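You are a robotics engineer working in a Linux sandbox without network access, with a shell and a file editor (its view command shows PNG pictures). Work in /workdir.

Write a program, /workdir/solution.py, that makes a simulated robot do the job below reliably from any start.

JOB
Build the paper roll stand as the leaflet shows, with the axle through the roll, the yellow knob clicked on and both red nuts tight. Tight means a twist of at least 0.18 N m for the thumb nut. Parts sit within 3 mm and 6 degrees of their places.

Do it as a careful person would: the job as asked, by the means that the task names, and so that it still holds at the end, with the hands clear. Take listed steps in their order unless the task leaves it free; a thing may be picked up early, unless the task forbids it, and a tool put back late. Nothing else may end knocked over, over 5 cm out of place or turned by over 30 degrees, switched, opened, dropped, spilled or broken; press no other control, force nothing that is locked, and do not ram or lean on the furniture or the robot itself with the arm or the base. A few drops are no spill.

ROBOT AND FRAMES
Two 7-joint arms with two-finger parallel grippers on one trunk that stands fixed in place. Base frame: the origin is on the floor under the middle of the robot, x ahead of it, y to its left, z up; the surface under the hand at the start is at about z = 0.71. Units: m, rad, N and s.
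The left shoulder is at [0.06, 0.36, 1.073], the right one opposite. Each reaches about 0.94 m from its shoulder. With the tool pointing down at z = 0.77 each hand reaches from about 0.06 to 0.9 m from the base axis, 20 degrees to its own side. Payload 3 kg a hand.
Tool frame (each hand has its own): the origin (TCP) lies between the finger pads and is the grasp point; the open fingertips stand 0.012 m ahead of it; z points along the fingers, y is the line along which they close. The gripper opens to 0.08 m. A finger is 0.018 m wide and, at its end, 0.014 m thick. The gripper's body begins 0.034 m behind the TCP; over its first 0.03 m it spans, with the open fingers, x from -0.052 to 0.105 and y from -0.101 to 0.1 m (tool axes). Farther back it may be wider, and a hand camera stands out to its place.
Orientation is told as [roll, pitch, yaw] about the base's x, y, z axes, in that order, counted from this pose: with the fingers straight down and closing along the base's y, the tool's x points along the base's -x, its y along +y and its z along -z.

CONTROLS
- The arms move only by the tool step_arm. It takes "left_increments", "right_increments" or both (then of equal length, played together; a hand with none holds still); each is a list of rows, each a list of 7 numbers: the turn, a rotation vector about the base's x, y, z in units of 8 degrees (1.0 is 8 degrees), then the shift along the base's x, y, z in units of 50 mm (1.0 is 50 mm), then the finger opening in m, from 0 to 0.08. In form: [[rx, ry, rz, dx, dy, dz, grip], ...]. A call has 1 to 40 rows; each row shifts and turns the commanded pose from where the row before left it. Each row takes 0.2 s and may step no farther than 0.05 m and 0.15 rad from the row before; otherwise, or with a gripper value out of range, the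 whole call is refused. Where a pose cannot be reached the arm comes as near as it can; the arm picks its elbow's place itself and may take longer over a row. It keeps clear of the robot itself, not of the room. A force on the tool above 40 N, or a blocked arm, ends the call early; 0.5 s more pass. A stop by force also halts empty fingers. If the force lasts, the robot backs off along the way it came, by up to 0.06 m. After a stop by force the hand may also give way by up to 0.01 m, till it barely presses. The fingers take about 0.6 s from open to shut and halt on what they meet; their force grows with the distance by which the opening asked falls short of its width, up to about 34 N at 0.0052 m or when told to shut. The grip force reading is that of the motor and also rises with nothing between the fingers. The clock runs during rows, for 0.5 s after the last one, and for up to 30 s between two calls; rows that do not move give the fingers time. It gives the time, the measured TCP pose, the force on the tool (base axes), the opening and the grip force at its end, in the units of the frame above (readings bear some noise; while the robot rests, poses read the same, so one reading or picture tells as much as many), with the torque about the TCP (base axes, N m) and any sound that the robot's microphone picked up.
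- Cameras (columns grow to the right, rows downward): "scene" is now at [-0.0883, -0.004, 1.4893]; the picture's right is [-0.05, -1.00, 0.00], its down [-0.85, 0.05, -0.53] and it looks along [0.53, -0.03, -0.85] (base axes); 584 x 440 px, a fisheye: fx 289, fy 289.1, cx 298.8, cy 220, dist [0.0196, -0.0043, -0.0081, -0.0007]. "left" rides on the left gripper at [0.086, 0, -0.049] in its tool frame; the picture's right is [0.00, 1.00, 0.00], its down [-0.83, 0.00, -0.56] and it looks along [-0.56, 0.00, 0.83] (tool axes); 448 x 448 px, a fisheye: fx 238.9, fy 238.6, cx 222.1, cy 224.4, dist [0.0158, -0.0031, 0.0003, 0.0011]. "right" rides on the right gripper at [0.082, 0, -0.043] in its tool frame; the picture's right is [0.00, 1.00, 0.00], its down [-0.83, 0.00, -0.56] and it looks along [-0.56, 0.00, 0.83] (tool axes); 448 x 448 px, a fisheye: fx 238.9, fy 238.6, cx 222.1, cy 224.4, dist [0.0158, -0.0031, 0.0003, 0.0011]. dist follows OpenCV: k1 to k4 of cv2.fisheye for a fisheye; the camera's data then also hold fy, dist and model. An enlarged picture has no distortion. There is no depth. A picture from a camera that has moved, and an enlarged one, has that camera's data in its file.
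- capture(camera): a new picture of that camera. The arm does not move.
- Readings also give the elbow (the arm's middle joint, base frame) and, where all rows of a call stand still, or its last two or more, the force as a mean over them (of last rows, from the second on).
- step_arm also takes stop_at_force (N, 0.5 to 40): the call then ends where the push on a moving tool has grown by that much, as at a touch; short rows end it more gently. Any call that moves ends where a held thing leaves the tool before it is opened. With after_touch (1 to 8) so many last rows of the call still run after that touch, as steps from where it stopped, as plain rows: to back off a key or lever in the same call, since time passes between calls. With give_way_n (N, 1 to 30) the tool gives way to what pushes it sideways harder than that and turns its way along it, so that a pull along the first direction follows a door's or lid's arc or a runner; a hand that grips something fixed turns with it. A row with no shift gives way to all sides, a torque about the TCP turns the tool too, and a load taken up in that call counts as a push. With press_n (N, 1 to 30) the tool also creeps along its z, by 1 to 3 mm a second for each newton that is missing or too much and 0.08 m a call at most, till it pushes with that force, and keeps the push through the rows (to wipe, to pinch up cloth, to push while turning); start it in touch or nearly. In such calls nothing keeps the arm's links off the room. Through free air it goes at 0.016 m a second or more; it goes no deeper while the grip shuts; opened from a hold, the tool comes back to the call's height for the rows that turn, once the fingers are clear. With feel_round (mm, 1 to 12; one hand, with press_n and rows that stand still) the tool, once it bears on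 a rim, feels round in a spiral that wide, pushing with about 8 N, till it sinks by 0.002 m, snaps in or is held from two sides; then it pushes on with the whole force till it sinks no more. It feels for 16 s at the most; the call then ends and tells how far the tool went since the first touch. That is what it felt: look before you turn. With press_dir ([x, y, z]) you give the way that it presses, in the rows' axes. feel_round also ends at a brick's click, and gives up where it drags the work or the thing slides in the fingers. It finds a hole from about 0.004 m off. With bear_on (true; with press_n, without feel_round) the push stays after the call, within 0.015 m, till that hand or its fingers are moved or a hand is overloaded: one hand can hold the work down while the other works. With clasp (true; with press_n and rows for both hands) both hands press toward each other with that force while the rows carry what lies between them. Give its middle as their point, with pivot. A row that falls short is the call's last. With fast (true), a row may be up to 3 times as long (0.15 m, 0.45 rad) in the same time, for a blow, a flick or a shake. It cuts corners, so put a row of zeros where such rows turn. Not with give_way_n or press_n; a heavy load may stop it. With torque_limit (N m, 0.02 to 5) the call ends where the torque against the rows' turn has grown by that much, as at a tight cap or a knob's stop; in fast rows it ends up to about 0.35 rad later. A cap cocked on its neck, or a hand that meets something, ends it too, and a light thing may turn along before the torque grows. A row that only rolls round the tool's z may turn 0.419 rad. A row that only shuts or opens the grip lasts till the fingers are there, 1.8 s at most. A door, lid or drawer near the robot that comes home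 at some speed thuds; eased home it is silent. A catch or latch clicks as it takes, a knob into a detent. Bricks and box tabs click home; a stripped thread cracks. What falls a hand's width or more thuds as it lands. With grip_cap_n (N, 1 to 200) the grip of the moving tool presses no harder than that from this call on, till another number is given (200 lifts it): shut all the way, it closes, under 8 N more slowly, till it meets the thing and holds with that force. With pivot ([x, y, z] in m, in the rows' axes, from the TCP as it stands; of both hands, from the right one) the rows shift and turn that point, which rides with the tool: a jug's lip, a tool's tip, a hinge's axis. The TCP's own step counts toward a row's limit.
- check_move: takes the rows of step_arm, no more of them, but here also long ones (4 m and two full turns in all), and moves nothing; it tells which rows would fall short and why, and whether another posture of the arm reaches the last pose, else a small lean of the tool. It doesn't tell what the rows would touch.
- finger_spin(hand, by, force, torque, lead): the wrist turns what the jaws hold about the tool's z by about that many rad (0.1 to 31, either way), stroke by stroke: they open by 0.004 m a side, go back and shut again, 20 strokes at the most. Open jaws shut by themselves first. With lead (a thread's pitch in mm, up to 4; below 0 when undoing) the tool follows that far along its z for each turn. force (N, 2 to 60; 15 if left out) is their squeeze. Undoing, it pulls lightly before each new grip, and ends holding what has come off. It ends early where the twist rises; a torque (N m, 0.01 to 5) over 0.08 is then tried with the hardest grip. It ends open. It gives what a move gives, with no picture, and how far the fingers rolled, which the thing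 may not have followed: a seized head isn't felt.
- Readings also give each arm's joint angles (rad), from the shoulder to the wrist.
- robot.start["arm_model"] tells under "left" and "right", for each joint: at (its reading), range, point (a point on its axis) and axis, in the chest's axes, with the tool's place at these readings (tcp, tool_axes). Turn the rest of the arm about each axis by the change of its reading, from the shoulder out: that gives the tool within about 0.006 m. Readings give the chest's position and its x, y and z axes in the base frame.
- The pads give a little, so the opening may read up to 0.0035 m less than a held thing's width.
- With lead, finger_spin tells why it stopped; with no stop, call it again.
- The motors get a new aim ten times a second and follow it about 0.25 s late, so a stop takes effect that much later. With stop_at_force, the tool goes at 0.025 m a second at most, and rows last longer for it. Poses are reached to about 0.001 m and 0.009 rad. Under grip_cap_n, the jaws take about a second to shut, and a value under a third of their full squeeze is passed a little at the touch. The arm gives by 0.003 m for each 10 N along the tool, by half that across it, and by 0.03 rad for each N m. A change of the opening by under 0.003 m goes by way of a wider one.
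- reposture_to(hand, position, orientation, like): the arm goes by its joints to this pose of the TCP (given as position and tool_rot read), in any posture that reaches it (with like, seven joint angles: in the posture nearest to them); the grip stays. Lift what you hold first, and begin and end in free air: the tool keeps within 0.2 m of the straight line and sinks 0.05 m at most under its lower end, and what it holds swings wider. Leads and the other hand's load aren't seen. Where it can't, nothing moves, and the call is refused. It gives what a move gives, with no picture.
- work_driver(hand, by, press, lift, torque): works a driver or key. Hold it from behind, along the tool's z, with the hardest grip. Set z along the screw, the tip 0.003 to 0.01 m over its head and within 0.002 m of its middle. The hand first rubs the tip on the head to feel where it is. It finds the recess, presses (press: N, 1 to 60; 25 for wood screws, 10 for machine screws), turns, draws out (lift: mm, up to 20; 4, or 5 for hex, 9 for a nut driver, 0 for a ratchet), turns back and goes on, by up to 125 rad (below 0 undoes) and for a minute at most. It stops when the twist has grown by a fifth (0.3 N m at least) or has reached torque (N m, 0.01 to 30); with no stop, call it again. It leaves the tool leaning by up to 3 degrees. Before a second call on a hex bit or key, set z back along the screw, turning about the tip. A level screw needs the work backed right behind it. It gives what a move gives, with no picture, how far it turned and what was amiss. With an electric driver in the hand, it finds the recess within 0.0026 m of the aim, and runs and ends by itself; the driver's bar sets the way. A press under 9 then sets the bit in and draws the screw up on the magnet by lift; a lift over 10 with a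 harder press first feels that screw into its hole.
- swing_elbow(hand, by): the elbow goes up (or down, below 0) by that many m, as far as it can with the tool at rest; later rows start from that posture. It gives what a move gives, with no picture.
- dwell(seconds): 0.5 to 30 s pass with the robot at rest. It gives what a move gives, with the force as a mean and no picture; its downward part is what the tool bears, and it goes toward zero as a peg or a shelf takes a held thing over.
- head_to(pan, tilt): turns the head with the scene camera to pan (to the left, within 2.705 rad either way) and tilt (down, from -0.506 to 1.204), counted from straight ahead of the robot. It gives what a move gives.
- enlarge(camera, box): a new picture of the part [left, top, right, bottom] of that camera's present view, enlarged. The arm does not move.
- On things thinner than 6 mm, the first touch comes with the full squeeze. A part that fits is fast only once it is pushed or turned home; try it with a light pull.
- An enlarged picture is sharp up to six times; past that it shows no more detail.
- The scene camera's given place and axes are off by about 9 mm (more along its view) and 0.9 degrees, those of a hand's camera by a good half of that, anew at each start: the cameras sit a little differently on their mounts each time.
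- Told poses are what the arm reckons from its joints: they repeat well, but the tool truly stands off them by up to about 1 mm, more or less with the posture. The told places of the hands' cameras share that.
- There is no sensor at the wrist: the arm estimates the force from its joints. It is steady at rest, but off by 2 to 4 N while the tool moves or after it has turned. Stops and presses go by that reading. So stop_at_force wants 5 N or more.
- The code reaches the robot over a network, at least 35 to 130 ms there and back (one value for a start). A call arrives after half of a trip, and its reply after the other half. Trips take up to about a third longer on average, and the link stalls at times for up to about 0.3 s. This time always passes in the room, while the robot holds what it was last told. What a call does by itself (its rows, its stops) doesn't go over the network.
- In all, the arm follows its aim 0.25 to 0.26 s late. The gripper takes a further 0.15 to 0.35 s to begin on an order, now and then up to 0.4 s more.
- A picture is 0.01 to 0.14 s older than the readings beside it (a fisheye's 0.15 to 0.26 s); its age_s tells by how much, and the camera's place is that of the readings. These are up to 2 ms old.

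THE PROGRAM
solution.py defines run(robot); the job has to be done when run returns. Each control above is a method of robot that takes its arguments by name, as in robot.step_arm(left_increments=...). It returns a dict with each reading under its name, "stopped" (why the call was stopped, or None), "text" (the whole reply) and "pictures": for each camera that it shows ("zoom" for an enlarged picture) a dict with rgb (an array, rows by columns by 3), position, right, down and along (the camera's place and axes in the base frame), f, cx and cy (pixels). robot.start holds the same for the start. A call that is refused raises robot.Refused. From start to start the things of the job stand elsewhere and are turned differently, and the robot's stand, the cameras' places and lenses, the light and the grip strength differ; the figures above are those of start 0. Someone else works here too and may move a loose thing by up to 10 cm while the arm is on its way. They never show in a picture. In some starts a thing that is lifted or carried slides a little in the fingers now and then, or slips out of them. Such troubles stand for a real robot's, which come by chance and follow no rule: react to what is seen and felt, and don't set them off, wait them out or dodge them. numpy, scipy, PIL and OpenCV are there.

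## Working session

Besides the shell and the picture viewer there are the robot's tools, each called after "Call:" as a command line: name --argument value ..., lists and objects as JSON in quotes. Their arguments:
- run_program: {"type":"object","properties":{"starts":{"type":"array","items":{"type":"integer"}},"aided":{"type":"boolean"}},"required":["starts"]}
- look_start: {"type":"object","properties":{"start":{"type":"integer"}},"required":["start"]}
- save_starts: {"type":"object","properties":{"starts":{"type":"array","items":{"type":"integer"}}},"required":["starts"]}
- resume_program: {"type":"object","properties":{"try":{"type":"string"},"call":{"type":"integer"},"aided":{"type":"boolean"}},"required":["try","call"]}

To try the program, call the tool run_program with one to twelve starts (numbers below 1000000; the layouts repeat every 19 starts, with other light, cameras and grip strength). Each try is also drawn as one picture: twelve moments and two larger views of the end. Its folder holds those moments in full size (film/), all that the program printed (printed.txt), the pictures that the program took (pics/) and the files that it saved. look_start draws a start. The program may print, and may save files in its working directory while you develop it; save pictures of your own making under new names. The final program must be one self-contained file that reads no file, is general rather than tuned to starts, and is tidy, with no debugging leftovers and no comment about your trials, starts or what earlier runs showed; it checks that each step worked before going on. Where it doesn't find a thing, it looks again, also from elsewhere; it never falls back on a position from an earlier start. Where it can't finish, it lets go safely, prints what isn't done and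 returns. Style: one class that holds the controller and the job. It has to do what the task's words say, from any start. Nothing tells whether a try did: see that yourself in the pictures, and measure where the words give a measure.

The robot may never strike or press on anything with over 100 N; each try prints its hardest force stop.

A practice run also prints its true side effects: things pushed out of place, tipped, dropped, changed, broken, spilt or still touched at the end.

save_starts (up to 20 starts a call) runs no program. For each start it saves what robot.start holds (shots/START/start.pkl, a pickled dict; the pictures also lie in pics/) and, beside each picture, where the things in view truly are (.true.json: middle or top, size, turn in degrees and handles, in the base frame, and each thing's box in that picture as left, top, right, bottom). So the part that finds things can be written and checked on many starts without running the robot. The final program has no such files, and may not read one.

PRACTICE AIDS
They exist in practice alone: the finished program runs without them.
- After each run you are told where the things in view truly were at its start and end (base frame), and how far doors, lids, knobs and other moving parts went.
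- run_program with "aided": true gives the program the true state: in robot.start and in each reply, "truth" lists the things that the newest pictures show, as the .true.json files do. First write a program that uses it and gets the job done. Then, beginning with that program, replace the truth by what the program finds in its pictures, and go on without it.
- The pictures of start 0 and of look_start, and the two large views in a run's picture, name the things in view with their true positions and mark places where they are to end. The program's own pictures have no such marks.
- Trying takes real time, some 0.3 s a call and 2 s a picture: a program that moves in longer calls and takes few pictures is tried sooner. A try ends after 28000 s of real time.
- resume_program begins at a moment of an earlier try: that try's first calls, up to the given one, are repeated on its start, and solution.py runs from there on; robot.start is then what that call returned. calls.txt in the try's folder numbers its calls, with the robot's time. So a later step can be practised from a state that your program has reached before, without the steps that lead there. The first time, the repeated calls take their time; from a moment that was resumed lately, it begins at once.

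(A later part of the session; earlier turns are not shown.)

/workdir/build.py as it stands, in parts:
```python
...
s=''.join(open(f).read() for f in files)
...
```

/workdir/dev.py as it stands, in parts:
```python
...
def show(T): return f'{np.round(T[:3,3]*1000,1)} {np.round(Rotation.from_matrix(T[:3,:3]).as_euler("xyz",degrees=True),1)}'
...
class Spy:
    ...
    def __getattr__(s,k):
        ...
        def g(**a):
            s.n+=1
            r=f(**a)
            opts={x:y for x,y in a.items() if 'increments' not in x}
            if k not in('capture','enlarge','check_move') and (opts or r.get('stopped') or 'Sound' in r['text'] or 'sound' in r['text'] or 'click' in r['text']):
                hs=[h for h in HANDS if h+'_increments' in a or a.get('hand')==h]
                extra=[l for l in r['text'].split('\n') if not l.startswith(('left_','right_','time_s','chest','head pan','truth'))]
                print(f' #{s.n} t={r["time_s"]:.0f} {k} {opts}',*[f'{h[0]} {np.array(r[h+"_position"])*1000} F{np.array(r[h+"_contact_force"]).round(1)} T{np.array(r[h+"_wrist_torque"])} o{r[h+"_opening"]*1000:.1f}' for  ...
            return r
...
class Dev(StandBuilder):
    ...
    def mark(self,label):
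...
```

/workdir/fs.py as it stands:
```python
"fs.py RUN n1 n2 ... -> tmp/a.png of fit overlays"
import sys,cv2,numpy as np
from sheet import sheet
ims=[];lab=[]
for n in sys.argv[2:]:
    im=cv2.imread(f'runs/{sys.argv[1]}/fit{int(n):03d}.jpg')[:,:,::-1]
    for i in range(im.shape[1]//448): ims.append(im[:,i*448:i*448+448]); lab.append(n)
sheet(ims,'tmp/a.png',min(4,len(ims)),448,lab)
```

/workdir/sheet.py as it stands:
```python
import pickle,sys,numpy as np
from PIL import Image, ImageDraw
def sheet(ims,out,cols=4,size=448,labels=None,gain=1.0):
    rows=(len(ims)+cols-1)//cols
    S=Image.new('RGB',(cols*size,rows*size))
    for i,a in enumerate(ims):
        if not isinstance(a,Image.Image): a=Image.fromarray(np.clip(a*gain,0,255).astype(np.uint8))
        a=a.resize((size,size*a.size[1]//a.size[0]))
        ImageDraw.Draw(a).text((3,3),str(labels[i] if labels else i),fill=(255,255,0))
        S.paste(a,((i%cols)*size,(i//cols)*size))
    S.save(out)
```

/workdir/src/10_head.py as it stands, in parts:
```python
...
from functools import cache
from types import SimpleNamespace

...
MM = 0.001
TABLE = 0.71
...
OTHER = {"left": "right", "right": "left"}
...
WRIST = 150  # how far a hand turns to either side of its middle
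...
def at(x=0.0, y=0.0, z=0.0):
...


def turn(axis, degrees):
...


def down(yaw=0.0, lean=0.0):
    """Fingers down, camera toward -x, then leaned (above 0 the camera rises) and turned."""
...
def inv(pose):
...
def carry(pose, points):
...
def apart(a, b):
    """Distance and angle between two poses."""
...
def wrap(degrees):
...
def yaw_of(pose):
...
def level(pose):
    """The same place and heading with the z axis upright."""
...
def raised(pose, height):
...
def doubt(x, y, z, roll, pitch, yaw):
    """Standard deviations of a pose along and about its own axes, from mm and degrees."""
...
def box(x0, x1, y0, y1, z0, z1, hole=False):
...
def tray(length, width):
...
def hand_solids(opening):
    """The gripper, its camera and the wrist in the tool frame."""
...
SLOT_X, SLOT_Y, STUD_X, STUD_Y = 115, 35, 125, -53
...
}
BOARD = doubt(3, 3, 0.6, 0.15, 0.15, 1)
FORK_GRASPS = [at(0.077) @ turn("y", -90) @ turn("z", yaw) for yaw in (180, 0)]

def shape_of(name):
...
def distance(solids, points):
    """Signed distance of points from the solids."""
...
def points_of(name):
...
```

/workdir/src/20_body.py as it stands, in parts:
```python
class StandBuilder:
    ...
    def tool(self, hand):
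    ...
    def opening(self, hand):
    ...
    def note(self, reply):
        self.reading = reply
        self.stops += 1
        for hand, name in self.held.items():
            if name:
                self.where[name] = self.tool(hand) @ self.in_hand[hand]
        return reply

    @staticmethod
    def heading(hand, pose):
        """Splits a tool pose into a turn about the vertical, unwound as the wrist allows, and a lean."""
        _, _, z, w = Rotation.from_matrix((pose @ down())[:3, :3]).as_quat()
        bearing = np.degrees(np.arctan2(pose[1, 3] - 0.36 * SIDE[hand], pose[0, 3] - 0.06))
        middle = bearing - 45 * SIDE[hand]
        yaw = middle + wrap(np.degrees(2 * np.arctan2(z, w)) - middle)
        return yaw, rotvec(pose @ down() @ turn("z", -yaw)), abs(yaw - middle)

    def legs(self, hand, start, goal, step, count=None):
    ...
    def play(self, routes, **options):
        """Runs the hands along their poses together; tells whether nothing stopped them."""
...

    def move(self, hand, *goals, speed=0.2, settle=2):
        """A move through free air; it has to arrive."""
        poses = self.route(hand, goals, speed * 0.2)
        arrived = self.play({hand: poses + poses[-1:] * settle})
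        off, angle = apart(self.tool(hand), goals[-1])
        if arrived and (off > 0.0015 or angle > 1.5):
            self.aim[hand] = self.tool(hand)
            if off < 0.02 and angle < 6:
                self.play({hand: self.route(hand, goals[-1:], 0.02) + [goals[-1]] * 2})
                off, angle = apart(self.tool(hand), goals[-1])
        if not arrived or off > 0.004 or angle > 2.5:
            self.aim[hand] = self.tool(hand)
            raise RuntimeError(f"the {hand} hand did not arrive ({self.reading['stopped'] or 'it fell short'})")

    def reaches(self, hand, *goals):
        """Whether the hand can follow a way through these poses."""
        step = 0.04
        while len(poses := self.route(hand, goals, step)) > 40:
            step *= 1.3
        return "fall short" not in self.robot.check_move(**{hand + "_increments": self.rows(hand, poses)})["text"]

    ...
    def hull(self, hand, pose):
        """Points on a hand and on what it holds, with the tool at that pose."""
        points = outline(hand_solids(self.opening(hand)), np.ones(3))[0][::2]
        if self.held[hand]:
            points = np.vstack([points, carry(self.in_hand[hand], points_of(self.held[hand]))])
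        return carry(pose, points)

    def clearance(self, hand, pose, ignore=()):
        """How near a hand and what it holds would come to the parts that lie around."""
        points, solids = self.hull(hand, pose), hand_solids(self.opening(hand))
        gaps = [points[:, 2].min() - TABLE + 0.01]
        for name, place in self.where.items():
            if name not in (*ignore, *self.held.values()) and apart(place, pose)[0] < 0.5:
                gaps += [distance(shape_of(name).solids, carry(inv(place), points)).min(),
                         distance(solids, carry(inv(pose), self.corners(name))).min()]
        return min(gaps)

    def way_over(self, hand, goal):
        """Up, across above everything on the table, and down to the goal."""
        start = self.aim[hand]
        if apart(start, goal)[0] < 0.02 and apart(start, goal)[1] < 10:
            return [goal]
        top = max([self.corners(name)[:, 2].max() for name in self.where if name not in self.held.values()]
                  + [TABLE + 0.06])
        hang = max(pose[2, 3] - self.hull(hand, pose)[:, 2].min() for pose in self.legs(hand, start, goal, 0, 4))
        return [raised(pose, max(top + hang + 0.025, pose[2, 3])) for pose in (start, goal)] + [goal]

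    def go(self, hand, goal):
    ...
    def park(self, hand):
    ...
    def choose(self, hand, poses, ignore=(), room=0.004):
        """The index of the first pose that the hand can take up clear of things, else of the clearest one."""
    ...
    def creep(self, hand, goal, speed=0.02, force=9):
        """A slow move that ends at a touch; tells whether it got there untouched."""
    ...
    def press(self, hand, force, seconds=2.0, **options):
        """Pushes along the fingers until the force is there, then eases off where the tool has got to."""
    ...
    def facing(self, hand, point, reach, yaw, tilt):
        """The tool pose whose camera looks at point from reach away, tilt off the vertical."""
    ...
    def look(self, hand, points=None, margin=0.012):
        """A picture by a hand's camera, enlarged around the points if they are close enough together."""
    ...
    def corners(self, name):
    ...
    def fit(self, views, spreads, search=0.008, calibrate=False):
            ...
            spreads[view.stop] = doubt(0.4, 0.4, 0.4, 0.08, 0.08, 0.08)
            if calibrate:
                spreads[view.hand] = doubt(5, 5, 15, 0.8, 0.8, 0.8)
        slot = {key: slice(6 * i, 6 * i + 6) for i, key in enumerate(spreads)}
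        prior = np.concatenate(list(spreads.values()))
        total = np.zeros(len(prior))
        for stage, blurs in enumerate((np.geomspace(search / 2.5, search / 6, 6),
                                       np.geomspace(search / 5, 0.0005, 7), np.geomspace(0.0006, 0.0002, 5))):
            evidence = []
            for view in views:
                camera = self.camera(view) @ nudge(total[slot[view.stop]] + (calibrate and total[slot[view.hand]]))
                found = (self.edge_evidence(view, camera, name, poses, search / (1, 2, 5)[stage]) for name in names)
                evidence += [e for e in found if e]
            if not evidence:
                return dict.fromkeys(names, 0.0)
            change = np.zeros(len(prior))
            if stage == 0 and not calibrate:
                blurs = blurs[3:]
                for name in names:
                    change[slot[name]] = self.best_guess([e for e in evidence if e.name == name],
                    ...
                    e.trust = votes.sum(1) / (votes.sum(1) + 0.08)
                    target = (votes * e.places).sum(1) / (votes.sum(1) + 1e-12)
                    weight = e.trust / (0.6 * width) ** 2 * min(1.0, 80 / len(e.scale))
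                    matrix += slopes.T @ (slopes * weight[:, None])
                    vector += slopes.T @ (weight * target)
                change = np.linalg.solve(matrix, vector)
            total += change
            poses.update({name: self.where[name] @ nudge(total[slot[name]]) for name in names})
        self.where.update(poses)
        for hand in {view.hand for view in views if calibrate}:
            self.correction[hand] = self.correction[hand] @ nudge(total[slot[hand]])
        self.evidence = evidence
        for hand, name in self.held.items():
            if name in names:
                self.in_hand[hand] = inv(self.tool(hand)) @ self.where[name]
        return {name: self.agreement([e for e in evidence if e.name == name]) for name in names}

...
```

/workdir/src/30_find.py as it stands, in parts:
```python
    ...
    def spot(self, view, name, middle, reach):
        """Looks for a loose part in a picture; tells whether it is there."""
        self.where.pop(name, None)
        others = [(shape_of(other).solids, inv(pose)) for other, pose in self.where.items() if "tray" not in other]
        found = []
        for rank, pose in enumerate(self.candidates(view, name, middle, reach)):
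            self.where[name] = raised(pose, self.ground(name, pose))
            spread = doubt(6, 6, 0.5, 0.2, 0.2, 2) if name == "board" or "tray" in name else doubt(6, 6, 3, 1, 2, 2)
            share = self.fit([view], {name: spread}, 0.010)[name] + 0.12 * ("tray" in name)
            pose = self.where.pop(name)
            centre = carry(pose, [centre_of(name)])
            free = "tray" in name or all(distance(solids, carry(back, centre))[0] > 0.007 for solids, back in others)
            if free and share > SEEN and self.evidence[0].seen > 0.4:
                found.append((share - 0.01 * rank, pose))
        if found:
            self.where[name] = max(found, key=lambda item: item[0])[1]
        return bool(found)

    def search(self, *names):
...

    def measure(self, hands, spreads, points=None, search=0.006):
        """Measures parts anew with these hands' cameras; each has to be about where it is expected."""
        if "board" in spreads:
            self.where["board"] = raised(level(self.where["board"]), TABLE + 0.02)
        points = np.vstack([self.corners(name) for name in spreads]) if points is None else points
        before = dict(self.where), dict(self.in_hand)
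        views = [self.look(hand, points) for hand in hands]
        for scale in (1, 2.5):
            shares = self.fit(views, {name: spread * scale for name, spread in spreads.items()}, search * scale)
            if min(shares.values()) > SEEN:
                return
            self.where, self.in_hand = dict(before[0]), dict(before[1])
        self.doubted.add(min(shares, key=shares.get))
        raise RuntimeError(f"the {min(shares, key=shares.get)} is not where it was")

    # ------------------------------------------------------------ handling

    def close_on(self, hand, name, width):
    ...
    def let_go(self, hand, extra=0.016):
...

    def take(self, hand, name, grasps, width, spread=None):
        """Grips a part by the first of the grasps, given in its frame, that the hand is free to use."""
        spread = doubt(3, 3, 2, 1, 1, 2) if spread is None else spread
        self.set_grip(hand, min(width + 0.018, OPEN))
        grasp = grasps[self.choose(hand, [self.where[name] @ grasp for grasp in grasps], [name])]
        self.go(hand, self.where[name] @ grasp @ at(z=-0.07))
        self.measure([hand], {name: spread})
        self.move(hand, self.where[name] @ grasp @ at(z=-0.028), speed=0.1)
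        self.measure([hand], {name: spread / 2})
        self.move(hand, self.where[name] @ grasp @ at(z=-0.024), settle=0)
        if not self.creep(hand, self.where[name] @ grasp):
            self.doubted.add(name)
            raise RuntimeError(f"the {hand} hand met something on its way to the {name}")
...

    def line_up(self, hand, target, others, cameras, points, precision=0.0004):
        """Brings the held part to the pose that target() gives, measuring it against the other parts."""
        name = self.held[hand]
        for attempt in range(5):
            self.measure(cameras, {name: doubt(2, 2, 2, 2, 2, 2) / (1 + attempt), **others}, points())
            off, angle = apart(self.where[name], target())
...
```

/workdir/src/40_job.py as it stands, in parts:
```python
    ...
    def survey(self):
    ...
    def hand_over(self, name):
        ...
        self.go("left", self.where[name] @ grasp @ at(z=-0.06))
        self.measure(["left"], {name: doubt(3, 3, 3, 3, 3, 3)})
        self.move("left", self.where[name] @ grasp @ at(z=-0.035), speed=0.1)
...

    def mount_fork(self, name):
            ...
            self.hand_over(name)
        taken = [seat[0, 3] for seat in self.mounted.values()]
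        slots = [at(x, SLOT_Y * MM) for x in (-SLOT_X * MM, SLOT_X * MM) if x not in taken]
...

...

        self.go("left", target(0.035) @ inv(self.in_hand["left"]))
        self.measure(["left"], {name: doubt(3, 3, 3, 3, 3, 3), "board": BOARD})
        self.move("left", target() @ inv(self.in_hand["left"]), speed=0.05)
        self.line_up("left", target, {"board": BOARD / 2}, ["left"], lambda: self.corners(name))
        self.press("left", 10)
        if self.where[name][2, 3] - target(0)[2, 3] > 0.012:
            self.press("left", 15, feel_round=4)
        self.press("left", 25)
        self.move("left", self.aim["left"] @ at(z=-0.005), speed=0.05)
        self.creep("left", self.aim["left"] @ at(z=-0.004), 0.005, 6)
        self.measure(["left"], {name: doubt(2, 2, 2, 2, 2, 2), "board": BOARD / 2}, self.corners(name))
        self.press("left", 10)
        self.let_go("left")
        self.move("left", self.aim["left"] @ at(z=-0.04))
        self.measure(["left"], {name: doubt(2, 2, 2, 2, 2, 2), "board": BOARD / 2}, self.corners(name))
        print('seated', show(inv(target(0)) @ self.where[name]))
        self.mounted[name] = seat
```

View /workdir/tmp/a.png

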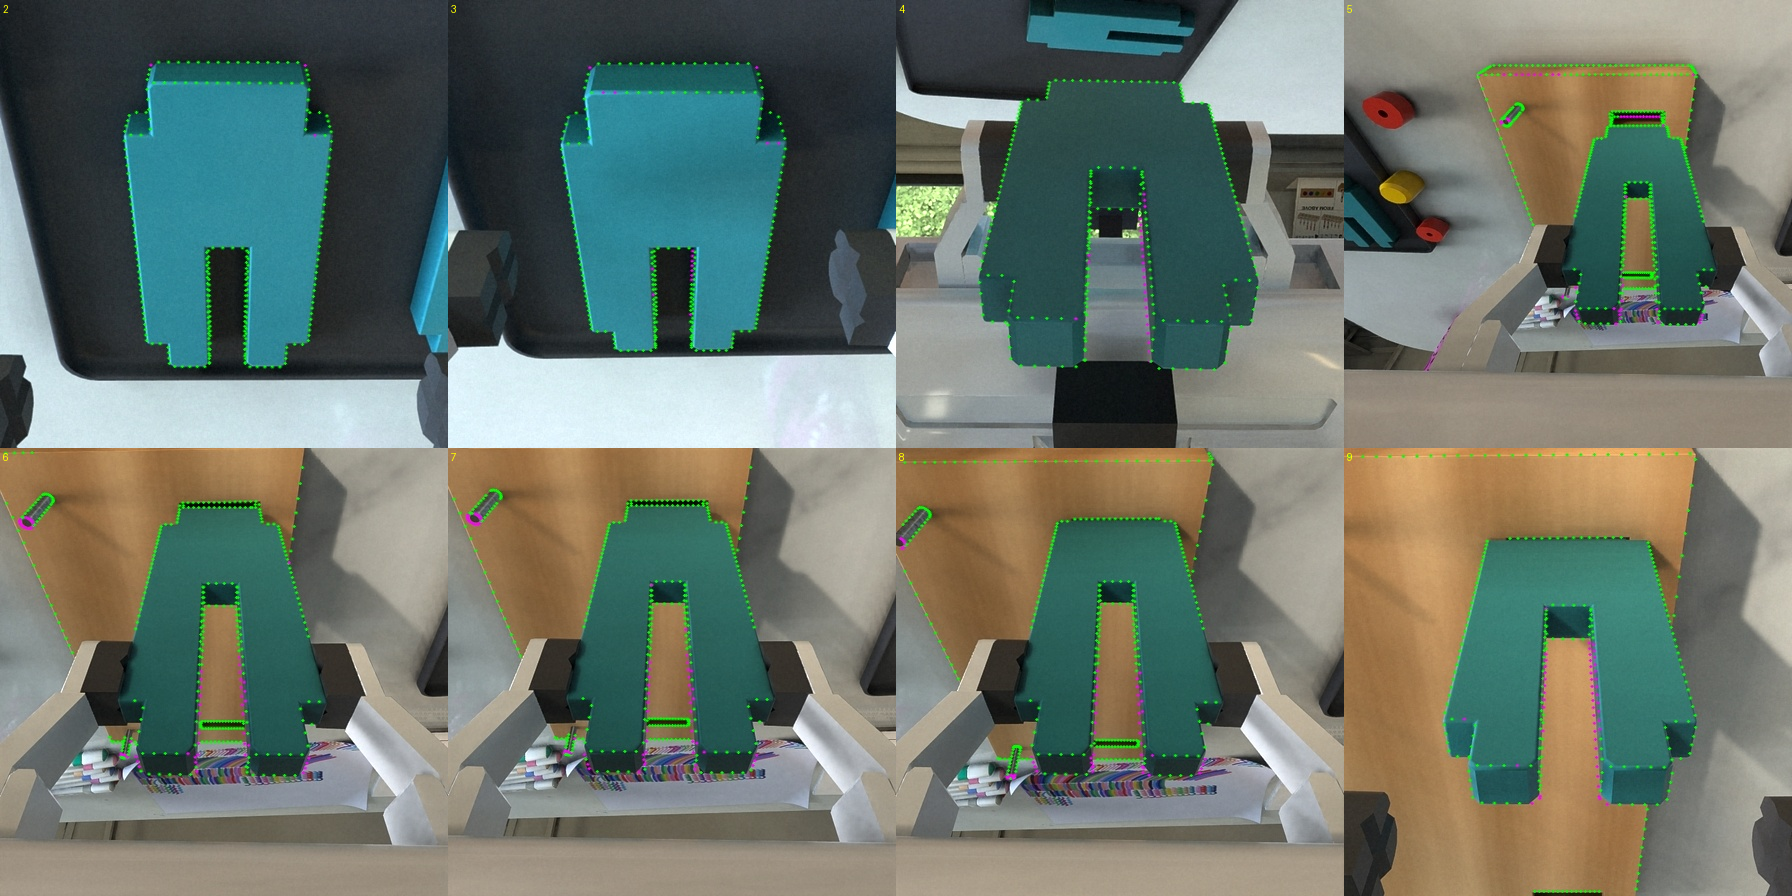

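```bash
cd /workdir && python3 - <<'EOF'
b=open('src/20_body.py').read()
old=b[b.index('    def move(self'):b.index('    def reaches(')]
new='''    def move(self, hand, *goals, speed=0.2, settle=2):
        """A move through free air; it has to arrive."""
        poses = self.route(hand, goals, speed * 0.2)
        arrived = self.play({hand: poses + poses[-1:] * settle})
        off, angle = apart(self.tool(hand), goals[-1])
        if arrived and settle and 1 < max(off / 0.001, angle) < 15:
            self.aim[hand] = self.tool(hand)
            arrived = self.play({hand: self.route(hand, goals[-1:], 0.02) + [goals[-1]] * 2})
            off, angle = apart(self.tool(hand), goals[-1])
        if not arrived or off > 0.004 or angle > 2.5:
            self.aim[hand] = self.tool(hand)
            raise RuntimeError(f"the {hand} hand did not arrive ({self.reading['stopped'] or 'it fell short'})")

'''
b=b.replace(old,new)
b=b.replace('''        gaps = [points[:, 2].min() - TABLE + 0.01]
''','''        other = OTHER[hand]
        gaps = [points[:, 2].min() - TABLE + 0.01,
                distance(hand_solids(self.opening(other)), carry(inv(self.tool(other)), points)).min() - 0.01]
''')
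b=b.replace('''            evidence = []
            for view in views:
''','''            evidence = []
            self.follow(poses, names)
            for view in views:
''')
b=b.replace('''        self.where.update(poses)
''','''        self.where.update(self.follow(poses, names))
''')
b=b.replace('''    @staticmethod
    def agreement(''','''    def follow(self, poses, loose=()):
        """Puts each part that sits in or on another where that one is."""
        for name, (carrier, seat) in self.mounted.items():
            if name not in loose and carrier in poses:
                poses[name] = poses[carrier] @ seat
        return poses

    @staticmethod
    def agreement(''')
b=b.replace('''                self.where[name] = self.tool(hand) @ self.in_hand[hand]
        return reply
''','''                self.where[name] = self.tool(hand) @ self.in_hand[hand]
                self.where.update({rider: self.where[name] @ seat for rider, seat in self.riders(name).items()})
        return reply

    def riders(self, name):
        return {rider: seat for rider, (carrier, seat) in self.mounted.items() if carrier == name}

    def carried(self):
        return [part for name in self.held.values() if name for part in (name, *self.riders(name))]
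''')
b=b.replace('''        if self.held[hand]:
            points = np.vstack([points, carry(self.in_hand[hand], points_of(self.held[hand]))])
''','''        if name := self.held[hand]:
            load = [carry(seat, points_of(part)) for part, seat in {name: at(), **self.riders(name)}.items()]
            points = np.vstack([points, carry(self.in_hand[hand], np.vstack(load))])
''')
b=b.replace("if name not in (*ignore, *self.held.values()) and","if name not in (*ignore, *self.carried()) and")
b=b.replace("for name in self.where if name not in self.held.values()]","for name in self.where if name not in self.carried()]")
open('src/20_body.py','w').write(b)

f=open('src/30_find.py').read()
f=f.replace('''        others = [(shape_of(other).solids, inv(pose)) for other, pose in self.where.items() if "tray" not in other]
''','''        others = [(shape_of(other).solids, inv(pose)) for other, pose in self.where.items()
                  if "tray" not in other and other not in self.riders(name)]
''')
f=f.replace('''            self.where[name] = max(found, key=lambda item: item[0])[1]
''','''            self.where[name] = max(found, key=lambda item: item[0])[1]
            self.follow(self.where)
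''')
old=f[f.index('    def measure('):f.index('        for scale in (1, 2.5)')]
new='''    def measure(self, cameras, spreads, search=0.006):
        """Measures parts anew; each has to be about where it is expected. cameras: each hand's points of interest."""
        if "board" in spreads:
            self.where["board"] = raised(level(self.where["board"]), TABLE + 0.02)
        before = dict(self.where), dict(self.in_hand)
        views = [self.look(hand, points) for hand, points in cameras.items()]
'''
f=f.replace(old,new)
f=f.replace("self.measure([hand], {name: spread})","self.measure({hand: self.corners(name)}, {name: spread})")
f=f.replace("self.measure([hand], {name: spread / 2})","self.measure({hand: self.corners(name)}, {name: spread / 2})")
f=f.replace("others, cameras, points, precision","others, cameras, precision").replace("**others}, points())","**others})")
f=f.replace('''    # ------------------------------------------------------------ handling
''','''    def watch(self, hand, point, yaws, reach=0.28, tilt=50):
        """Brings a free hand's camera to look at a point, with the first of these headings that it can take."""
        poses = [self.facing(hand, point, reach + more, yaw, tilt) for more in (0, 0.06) for yaw in yaws]
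        self.go(hand, poses[self.choose(hand, poses, room=0.03)])

    def around(self, name, x=0.0, y=0.0, z=0.0, size=0.03):
        """Points that span a ball around a place on a part."""
        return carry(self.where[name], np.vstack([np.eye(3), -np.eye(3)]) * size + [x, y, z])

    # ------------------------------------------------------------ handling
''')
open('src/30_find.py','w').write(f)

j=open('src/40_job.py').read()
j=j.replace('self.measure(["left"], {name: doubt(3, 3, 3, 3, 3, 3)})','self.measure({"left": self.corners(name)}, {name: LOOSE})')
j=j.replace("taken = [seat[0, 3] for seat in self.mounted.values()]",'taken = [seat[0, 3] for seat in self.riders("board").values()]')
old=j[j.index('        self.go("left", target(0.035)'):]
new='''        self.go("left", target(0.035) @ inv(self.in_hand["left"]))
        self.measure({"left": self.corners("board")}, {name: LOOSE, "board": BOARD})
        self.move("left", target() @ inv(self.in_hand["left"]), speed=0.05)
        self.line_up("left", target, {"board": BOARD / 2}, {"left": self.corners(name)})
        self.press("left", 10, 2.4)
        if self.where[name][2, 3] - target(0)[2, 3] > 0.012:
            self.press("left", 12, feel_round=4)
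        self.press("left", 12, 1)
        if self.where[name][2, 3] - target(0)[2, 3] > 0.002:
            raise RuntimeError(f"the {name} does not go down into its slot")
        self.let_go("left")
        self.move("left", self.aim["left"] @ at(z=-0.04))
        self.measure({"left": self.corners(name)}, {name: LOOSE / 2, "board": BOARD / 2})
        print('seated', show(inv(target(0)) @ self.where[name]))
        self.mounted[name] = "board", seat

    def put_aside(self, name):
        """Moves a nut or the knob to the most open place on the small tray."""
        others = np.vstack([self.corners(other) for other in self.where if other != name and "tray" not in other])
        places = [self.where["small tray"] @ at(x, y, 0.004) for x in np.linspace(-0.06, 0.06, 5)
                  for y in np.linspace(-0.06, 0.06, 5)]
        place = max(places, key=lambda p: np.linalg.norm(others - p[:3, 3], axis=1).min())
        if self.held["right"] != name:
            self.where[name] = at(*self.where[name][:3, 3])
            self.take("right", name, [at(z=0.016) @ down(yaw) for yaw in YAWS], 0.028)
        poses = [at(*place[:3, 3]) @ turn("z", yaw) @ inv(self.in_hand["right"]) for yaw in YAWS]
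        self.go("right", poses[self.choose("right", poses, ["small tray"])] @ at(z=-0.012))
        self.press("right", 5, 1.4)
        self.let_go("right")
        self.move("right", self.aim["right"] @ at(z=-0.05))

    def plan_slide(self):
        """A way for the board to lie crosswise between the trays, studs toward the robot, and what is in it."""
        board, footprint = self.where["board"], [box(-150, 150, -75, 75, -99, 99)]
        walls = np.vstack([self.corners(name) for name in ("large tray", "small tray", "ledge")])[::3]
        small = np.array([self.where[name][:3, 3] for name in SMALL])
        depth = self.where["large tray"][0, 3]
        middle = (self.corners("large tray")[:, 1].min() + self.corners("small tray")[:, 1].max()) / 2
        plans = []
        for x, y, yaw, early in product(depth + np.arange(-0.09, 0.02, 0.015), middle + np.arange(-0.05, 0.051, 0.01),
                                        (-90, -80, -100), (1.0, 3.0)):
            shift, angle = np.array([x, y, board[2, 3]]) - board[:3, 3], wrap(yaw - yaw_of(board))
            way = [at(*shift * min(t * early, 1)) @ board @ turn("z", angle * max(1 - (1 - t) * (1 + early) / 2, 0))
                   for t in np.linspace(0, 1, 25)]
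            gaps = np.array([distance(footprint, carry(inv(pose), np.vstack([small, walls]))) for pose in way[2::2]])
            hindering = [name for name, gap in zip(SMALL, gaps.min(0)) if gap < 0.03]
            cost = (-10 * min(gaps[:, len(SMALL):].min(), 0.02) + 0.02 * len(hindering) + 0.001 * abs(yaw + 90)
                    + 0.3 * abs(x - depth + 0.02) + 0.1 * abs(y - middle) + 5 * max(self.stretch(way[-1]) - 0.74, 0))
            plans.append((cost, way, hindering))
        return min(plans, key=lambda plan: plan[0])[1:]

    @staticmethod
    def stretch(board):
        """How far the left arm has to reach for the farther slot."""
        slots = carry(board, [[s * SLOT_X * MM, SLOT_Y * MM, 0] for s in (-1, 1)])
        return np.linalg.norm(slots[:, :2] - [0.06, 0.36], axis=1).max()

    def turn_board(self):
        """Slides the board round by its mounted side piece, so that both hands can work on the axle's ends."""
        for _ in range(3):
            if abs(wrap(yaw_of(self.where["board"]) + 90)) < 18 and self.stretch(self.where["board"]) < 0.765:
                return
            way, hindering = self.plan_slide()
            for name in hindering:
                self.put_aside(name)
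            self.park("right")
            name, seat = next(iter(self.riders("board").items()))
            lengths = []
            for grasp in FORK_GRASPS:
                yaws = np.array([self.heading("left", pose @ seat @ grasp)[::2] for pose in way])
                free = (yaws[:, 1] < WRIST) & (np.abs(np.diff(yaws[:, 0], prepend=yaws[0, 0])) < 90)
                lengths.append(np.cumprod(free).sum())
            self.take("left", name, [FORK_GRASPS[np.argmax(lengths)]], 0.054, LOOSE / 2)
            grip = inv(way[0]) @ at(z=0.0005) @ self.aim["left"]
            route = self.route("left", [pose @ grip for pose in way[:max(lengths)]], 0.012)
            arrived = self.play({"left": route + route[-1:] * 2}, stop_at_force=16)
            self.where["board"] = self.where[name] @ inv(seat)
            self.let_go("left")
            self.move("left", self.aim["left"] @ at(z=-0.09))
            self.measure({"left": self.corners("board")}, {"board": BOARD * 2}, 0.012)
            if not arrived:
                raise RuntimeError("the board caught on something")
        raise RuntimeError("the board does not come round")

    def thread_roll(self):
        """Slides the axle through the roll as that lies on its tray."""
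        if self.held["left"] != "axle":
            self.take("left", "axle", [at(-0.0105, 0, 0.001) @ down(yaw) for yaw in (0, 180)], 0.028)
            self.move("left", self.aim["left"] @ at(z=-0.06), speed=0.1)
        if self.where["roll"][1, 0] > 0:
            self.where["roll"] = self.where["roll"] @ turn("z", 180)

        def target(tip=-0.113, drop=0.0):
            """The axle in line with the roll, its tip at that place along it."""
            return level(self.where["roll"]) @ at(tip - 0.261, 0, -drop)

        mouth = carry(self.where["roll"], [-0.105, 0, 0])
        self.go("left", target(-0.125) @ inv(self.in_hand["left"]))
        self.watch("right", mouth, [30, 50, 10], 0.3, 45)
        self.measure({"right": self.around("roll", -0.1, size=0.09), "left": None},
                     {"axle": doubt(2, 1, 2, 1, 3, 1), "roll": LYING}, 0.01)
        self.move("left", target() @ inv(self.in_hand["left"]), speed=0.05)
        self.line_up("left", target, {"roll": LYING / 2}, {"right": self.around("roll", -0.1, size=0.06), "left": None},
                     0.0008)
        start = inv(target()) @ self.aim["left"]
        if not (self.creep("left", target(-0.09) @ start) and self.creep("left", target(0.136) @ start, 0.04)):
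            raise RuntimeError("the axle does not go through the roll")
        self.move("left", target(0.136, 0.003) @ start, speed=0.02, settle=0)
        self.let_go("left")
        self.move("left", self.aim["left"] @ at(z=-0.08))
        self.measure({"right": self.corners("axle"), "left": None}, {"axle": LOOSE / 2, "roll": LYING})
        print('threaded', show(inv(level(self.where["roll"])) @ self.where["axle"]))
        self.mounted["axle"] = "roll", inv(self.where["roll"]) @ self.where["axle"]
'''
j=j.replace(old,new)
open('src/40_job.py','w').write(j)
h=open('src/10_head.py').read()
h=h.replace('''BOARD = doubt(3, 3, 0.6, 0.15, 0.15, 1)
''','''SMALL = ("knob", "nut1", "nut2")
BOARD, LYING, LOOSE = doubt(3, 3, 0.6, 0.15, 0.15, 1), doubt(3, 3, 2, 1, 1, 2), doubt(3, 3, 3, 3, 3, 3)
YAWS = sorted(range(-180, 180, 15), key=abs)
''').replace("from types import","from itertools import product\nfrom types import")
open('src/10_head.py','w').write(h)
f=open('src/30_find.py').read()
f=f.replace("width, spread=None):","width, spread=LYING):").replace("        spread = doubt(3, 3, 2, 1, 1, 2) if spread is None else spread\n","")
open('src/30_find.py','w').write(f)
d=open('dev.py').read()
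d=d.replace("'head pan','truth'))","'head pan','truth','left joints','right joints'))")
open('dev.py','w').write(d)
EOF
cat > t.py <<'EOF'
def main(s):
    s.survey(); s.mark('survey')
    s.mount_fork('fork1'); s.mark('fork1')
    s.turn_board(); s.mark('turn')
    s.mount_fork('fork2'); s.mark('fork2')
    s.thread_roll(); s.mark('thread')
EOF
python3 build.py t.py
```

```text
(no output)
```

Call:
run_program --starts '[0]'

```text
start 0: the program ran to its end; ended at 235 s after 139 calls; force stops 0; side effects: roll axle is still touched; picture: runs/008_start0/film.png
truly, at the start (base frame, m): roll stand board middle [0.476, -0.011, 0.731], turned -7.0 degrees; forked side piece middle [0.452, -0.285, 0.72], turned -62.0 degrees; forked side piece middle [0.441, -0.374, 0.72], turned -62.0 degrees; wooden axle middle [0.359, 0.353, 0.729], turned 179.0 degrees; drawing paper roll middle [0.427, 0.353, 0.742], turned 179.0 degrees; pen ledge middle [0.556, 0.392, 0.729], turned 95.0 degrees; paper clamp bar middle [0.309, 0.355, 0.726], turned -91.0 degrees; thumb nut middle [0.34, -0.158, 0.718], turned 0.0 degrees; thumb nut middle [0.489, -0.214, 0.718], turned -143.0 degrees; axle knob middle [0.421, -0.204, 0.72], turned 9.0 degrees; pine green marker cap middle [0.737, -0.291, 0.826], turned -74.0 degrees; small black parts tray middle [0.408, -0.324, 0.715], turned -99.0 degrees; emerald green marker cap middle [0.683, -0.147, 0.716], turned -77.0 degrees; salmon marker cap middle [0.749, -0.28, 0.829], turned -101.0 degrees; rose pink marker cap middle [0.697, -0.139, 0.716], turned -79.0 degrees; yellow marker cap middle [0.762, -0.272, 0.825], turned -96.0 degrees
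truly, at the end (base frame, m): roll stand board middle [0.455, -0.011, 0.731], turned -87.0 degrees; forked side piece middle [0.485, 0.105, 0.769], turned 92.0 degrees; wooden axle middle [0.426, 0.372, 0.741], turned 179.0 degrees; drawing paper roll middle [0.427, 0.353, 0.742], turned 179.0 degrees; pen ledge middle [0.556, 0.392, 0.729], turned 95.0 degrees; paper clamp bar middle [0.31, 0.355, 0.726], turned -91.0 degrees; thumb nut middle [0.34, -0.158, 0.718], turned 0.0 degrees; axle knob middle [0.421, -0.203, 0.72], turned 10.0 degrees; large black parts tray middle [0.434, 0.353, 0.719], turned -91.0 degrees; roll stand leaflet middle [0.774, 0.398, 0.843], turned -93.0 degrees
0.79 [ 2.7  3.8 -5.4] [-1.6  0.  -1.3]
 fit 15 #88 v[22] fork2 0.84 [ 0.2  0.  -0.2] [ 0.2 -0.1 -0. ]
 #90 t=153 step_arm {'stop_at_force': 9} r [ 429.4 -280.1  728. ] F[ 0.   0.7 -0.8] T[-0.06 -0.11 -0.01] o72.0 
 fit 16 #95 v[23] fork2 0.76 [-1.4  0.4  1.1] [-1.   0.6  0.1]
 #97 t=169 step_arm {'stop_at_force': 9} l [449.8  13.2 924.4] F[-0.1  1.5  1.5] T[ 0.18 -0.31  0.03] o73.5 
 fit 17 #104 v[24] fork2 0.88 [1.1 0.6 1.5] [0.7 0.2 0. ] | board 0.83 [-0.3  0.5 -1.4] [-0. -0.  0.]
 fit 18 #106 v[25] fork2 0.79 [ 0.9 -0.3 -0.7] [-0.2 -0.5 -0. ] | board 0.79 [ 0.3  0.6 -0.7] [-0.   0.  -0.2]
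 #107 t=186 step_arm {'press_n': 10} l [ 496.  -124.2  805. ] F[2.  2.4 8.5] T[ 0.14  0.   -0.2 ] o53.5 
 #108 t=188 step_arm {'press_n': 12} l [ 496.1 -124.2  805. ] F[ 1.7  1.1 10. ] T[ 0.1   0.07 -0.21] o53.5 
 fit 19 #112 v[26] fork2 0.74 [-1.  -0.   0.4] [ 0.  -0.   0.3] | board 0.80 [-0.5 -0.2 -0.1] [ 0.   0.  -0.1]
seated [-1.  -0.8  1.1] [0.2 0.1 0.4]
== fork2 call 112 t=192
 fit 20 #116 v[27] axle 0.85 [-0.2  0.7  0.1] [0.  0.7 0.1]
 fit 21 #119 v[28] axle 0.82 [-0.2 -0.2  0.1] [-0.  -0.4  0. ]
 #121 t=205 step_arm {'stop_at_force': 9} l [361.9 484.7 730.4] F[1. 0. 1.] T[0.08 0.4  0.  ] o45.5 
 fit 22 #130 v[29, 30] axle 0.81 [ 0.4  0.9 -0.6] [-0.   0.6 -0.1] | roll 0.87 [-1.1  0.6 -1.2] [0.  0.1 0.2]
 fit 23 #133 v[31, 32] axle 0.81 [-0.3  0.1  0.2] [ 0.  -0.4 -0.1] | roll 0.86 [ 0.3  0.4 -0.5] [ 0.  -0.1 -0.1]
 fit 24 #136 v[33, 34] axle 0.81 [ 0.  -0.1  0. ] [-0.  0. -0.] | roll 0.86 [ 0.2  0.1 -0.1] [0. 0. 0.]
 #137 t=224 step_arm {'stop_at_force': 9} l [433.5 715.1 745. ] F[-0.2  0.  -1.2] T[-0.05 -0.03 -0.01] o26.7 
 #138 t=234 step_arm {'stop_at_force': 9} l [428.  504.9 744.8] F[ 1.4  1.5 -0.3] T[ 0.02  0.16 -0.14] o26.7 left hand out of reach, approached as far as the arm can: row 28 (row 28: the arm would meet the other arm; short by 0.008 m and 0.0 rad)
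Traceback (most recent call last):
  File "solution.py", line 1044, in run
    try: main(s)
         ~~~~^^^
  File "solution.py", line 1053, in main
    s.thread_roll(); s.mark('thread')
    ~~~~~~~~~~~~~^^
  File "solution.py", line 978, in thread_roll
    self.move("left", target(0.136, 0.003) @ start, speed=0.02, settle=0)
    ~~~~~~~~~^^^^^^^^^^^^^^^^^^^^^^^^^^^^^^^^^^^^^^^^^^^^^^^^^^^^^^^^^^^^
  File "solution.py", line 405, in move
    raise RuntimeError(f"the {hand} hand did not arrive ({self.reading['stopped'] or 'it fell short'})")
RuntimeError: the left hand did not arrive (it fell short)
```

```bash
cd /workdir && sed -n '/== fork1/,/fit 15/p' runs/008_start0/printed.txt; python3 fs.py 008_start0 20 21 22 23 19 18
```

```text
== fork1 call 68 t=120
 fit 11 #72 v[18] fork1 0.71 [-1.  -0.3  0.5] [1.2 0.3 0. ]
 fit 12 #74 v[19] fork1 0.69 [ 0.2  0.1 -0.1] [-0.6 -0.4  0. ]
 #76 t=128 step_arm {'stop_at_force': 9} l [366.6  37.7 805.2] F[ 0.   0.8 -0.6] T[-0.03  0.03 -0.02] o71.5 
 #78 t=138 step_arm {'stop_at_force': 16} l [457.9 110.  805.2] F[-0.3  0.5  0.3] T[-0.19 -0.29  0.58] o53.5 
 #79 t=141 step_arm {'stop_at_force': 16} l [485.2 104.3 805.2] F[ 1.6  0.1 -2.1] T[ 0.07 -0.05  0.43] o53.5 
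 fit 13 #82 v[20] board 0.81 [ 1.5  4.8 -1. ] [-0.1 -0.3  2.6]
== turn call 82 t=144
 fit 14 #86 v[21] fork2 0.79 [ 2.7  3.8 -5.4] [-1.6  0.  -1.3]
 fit 15 #88 v[22] fork2 0.84 [ 0.2  0.  -0.2] [ 0.2 -0.1 -0. ]
```

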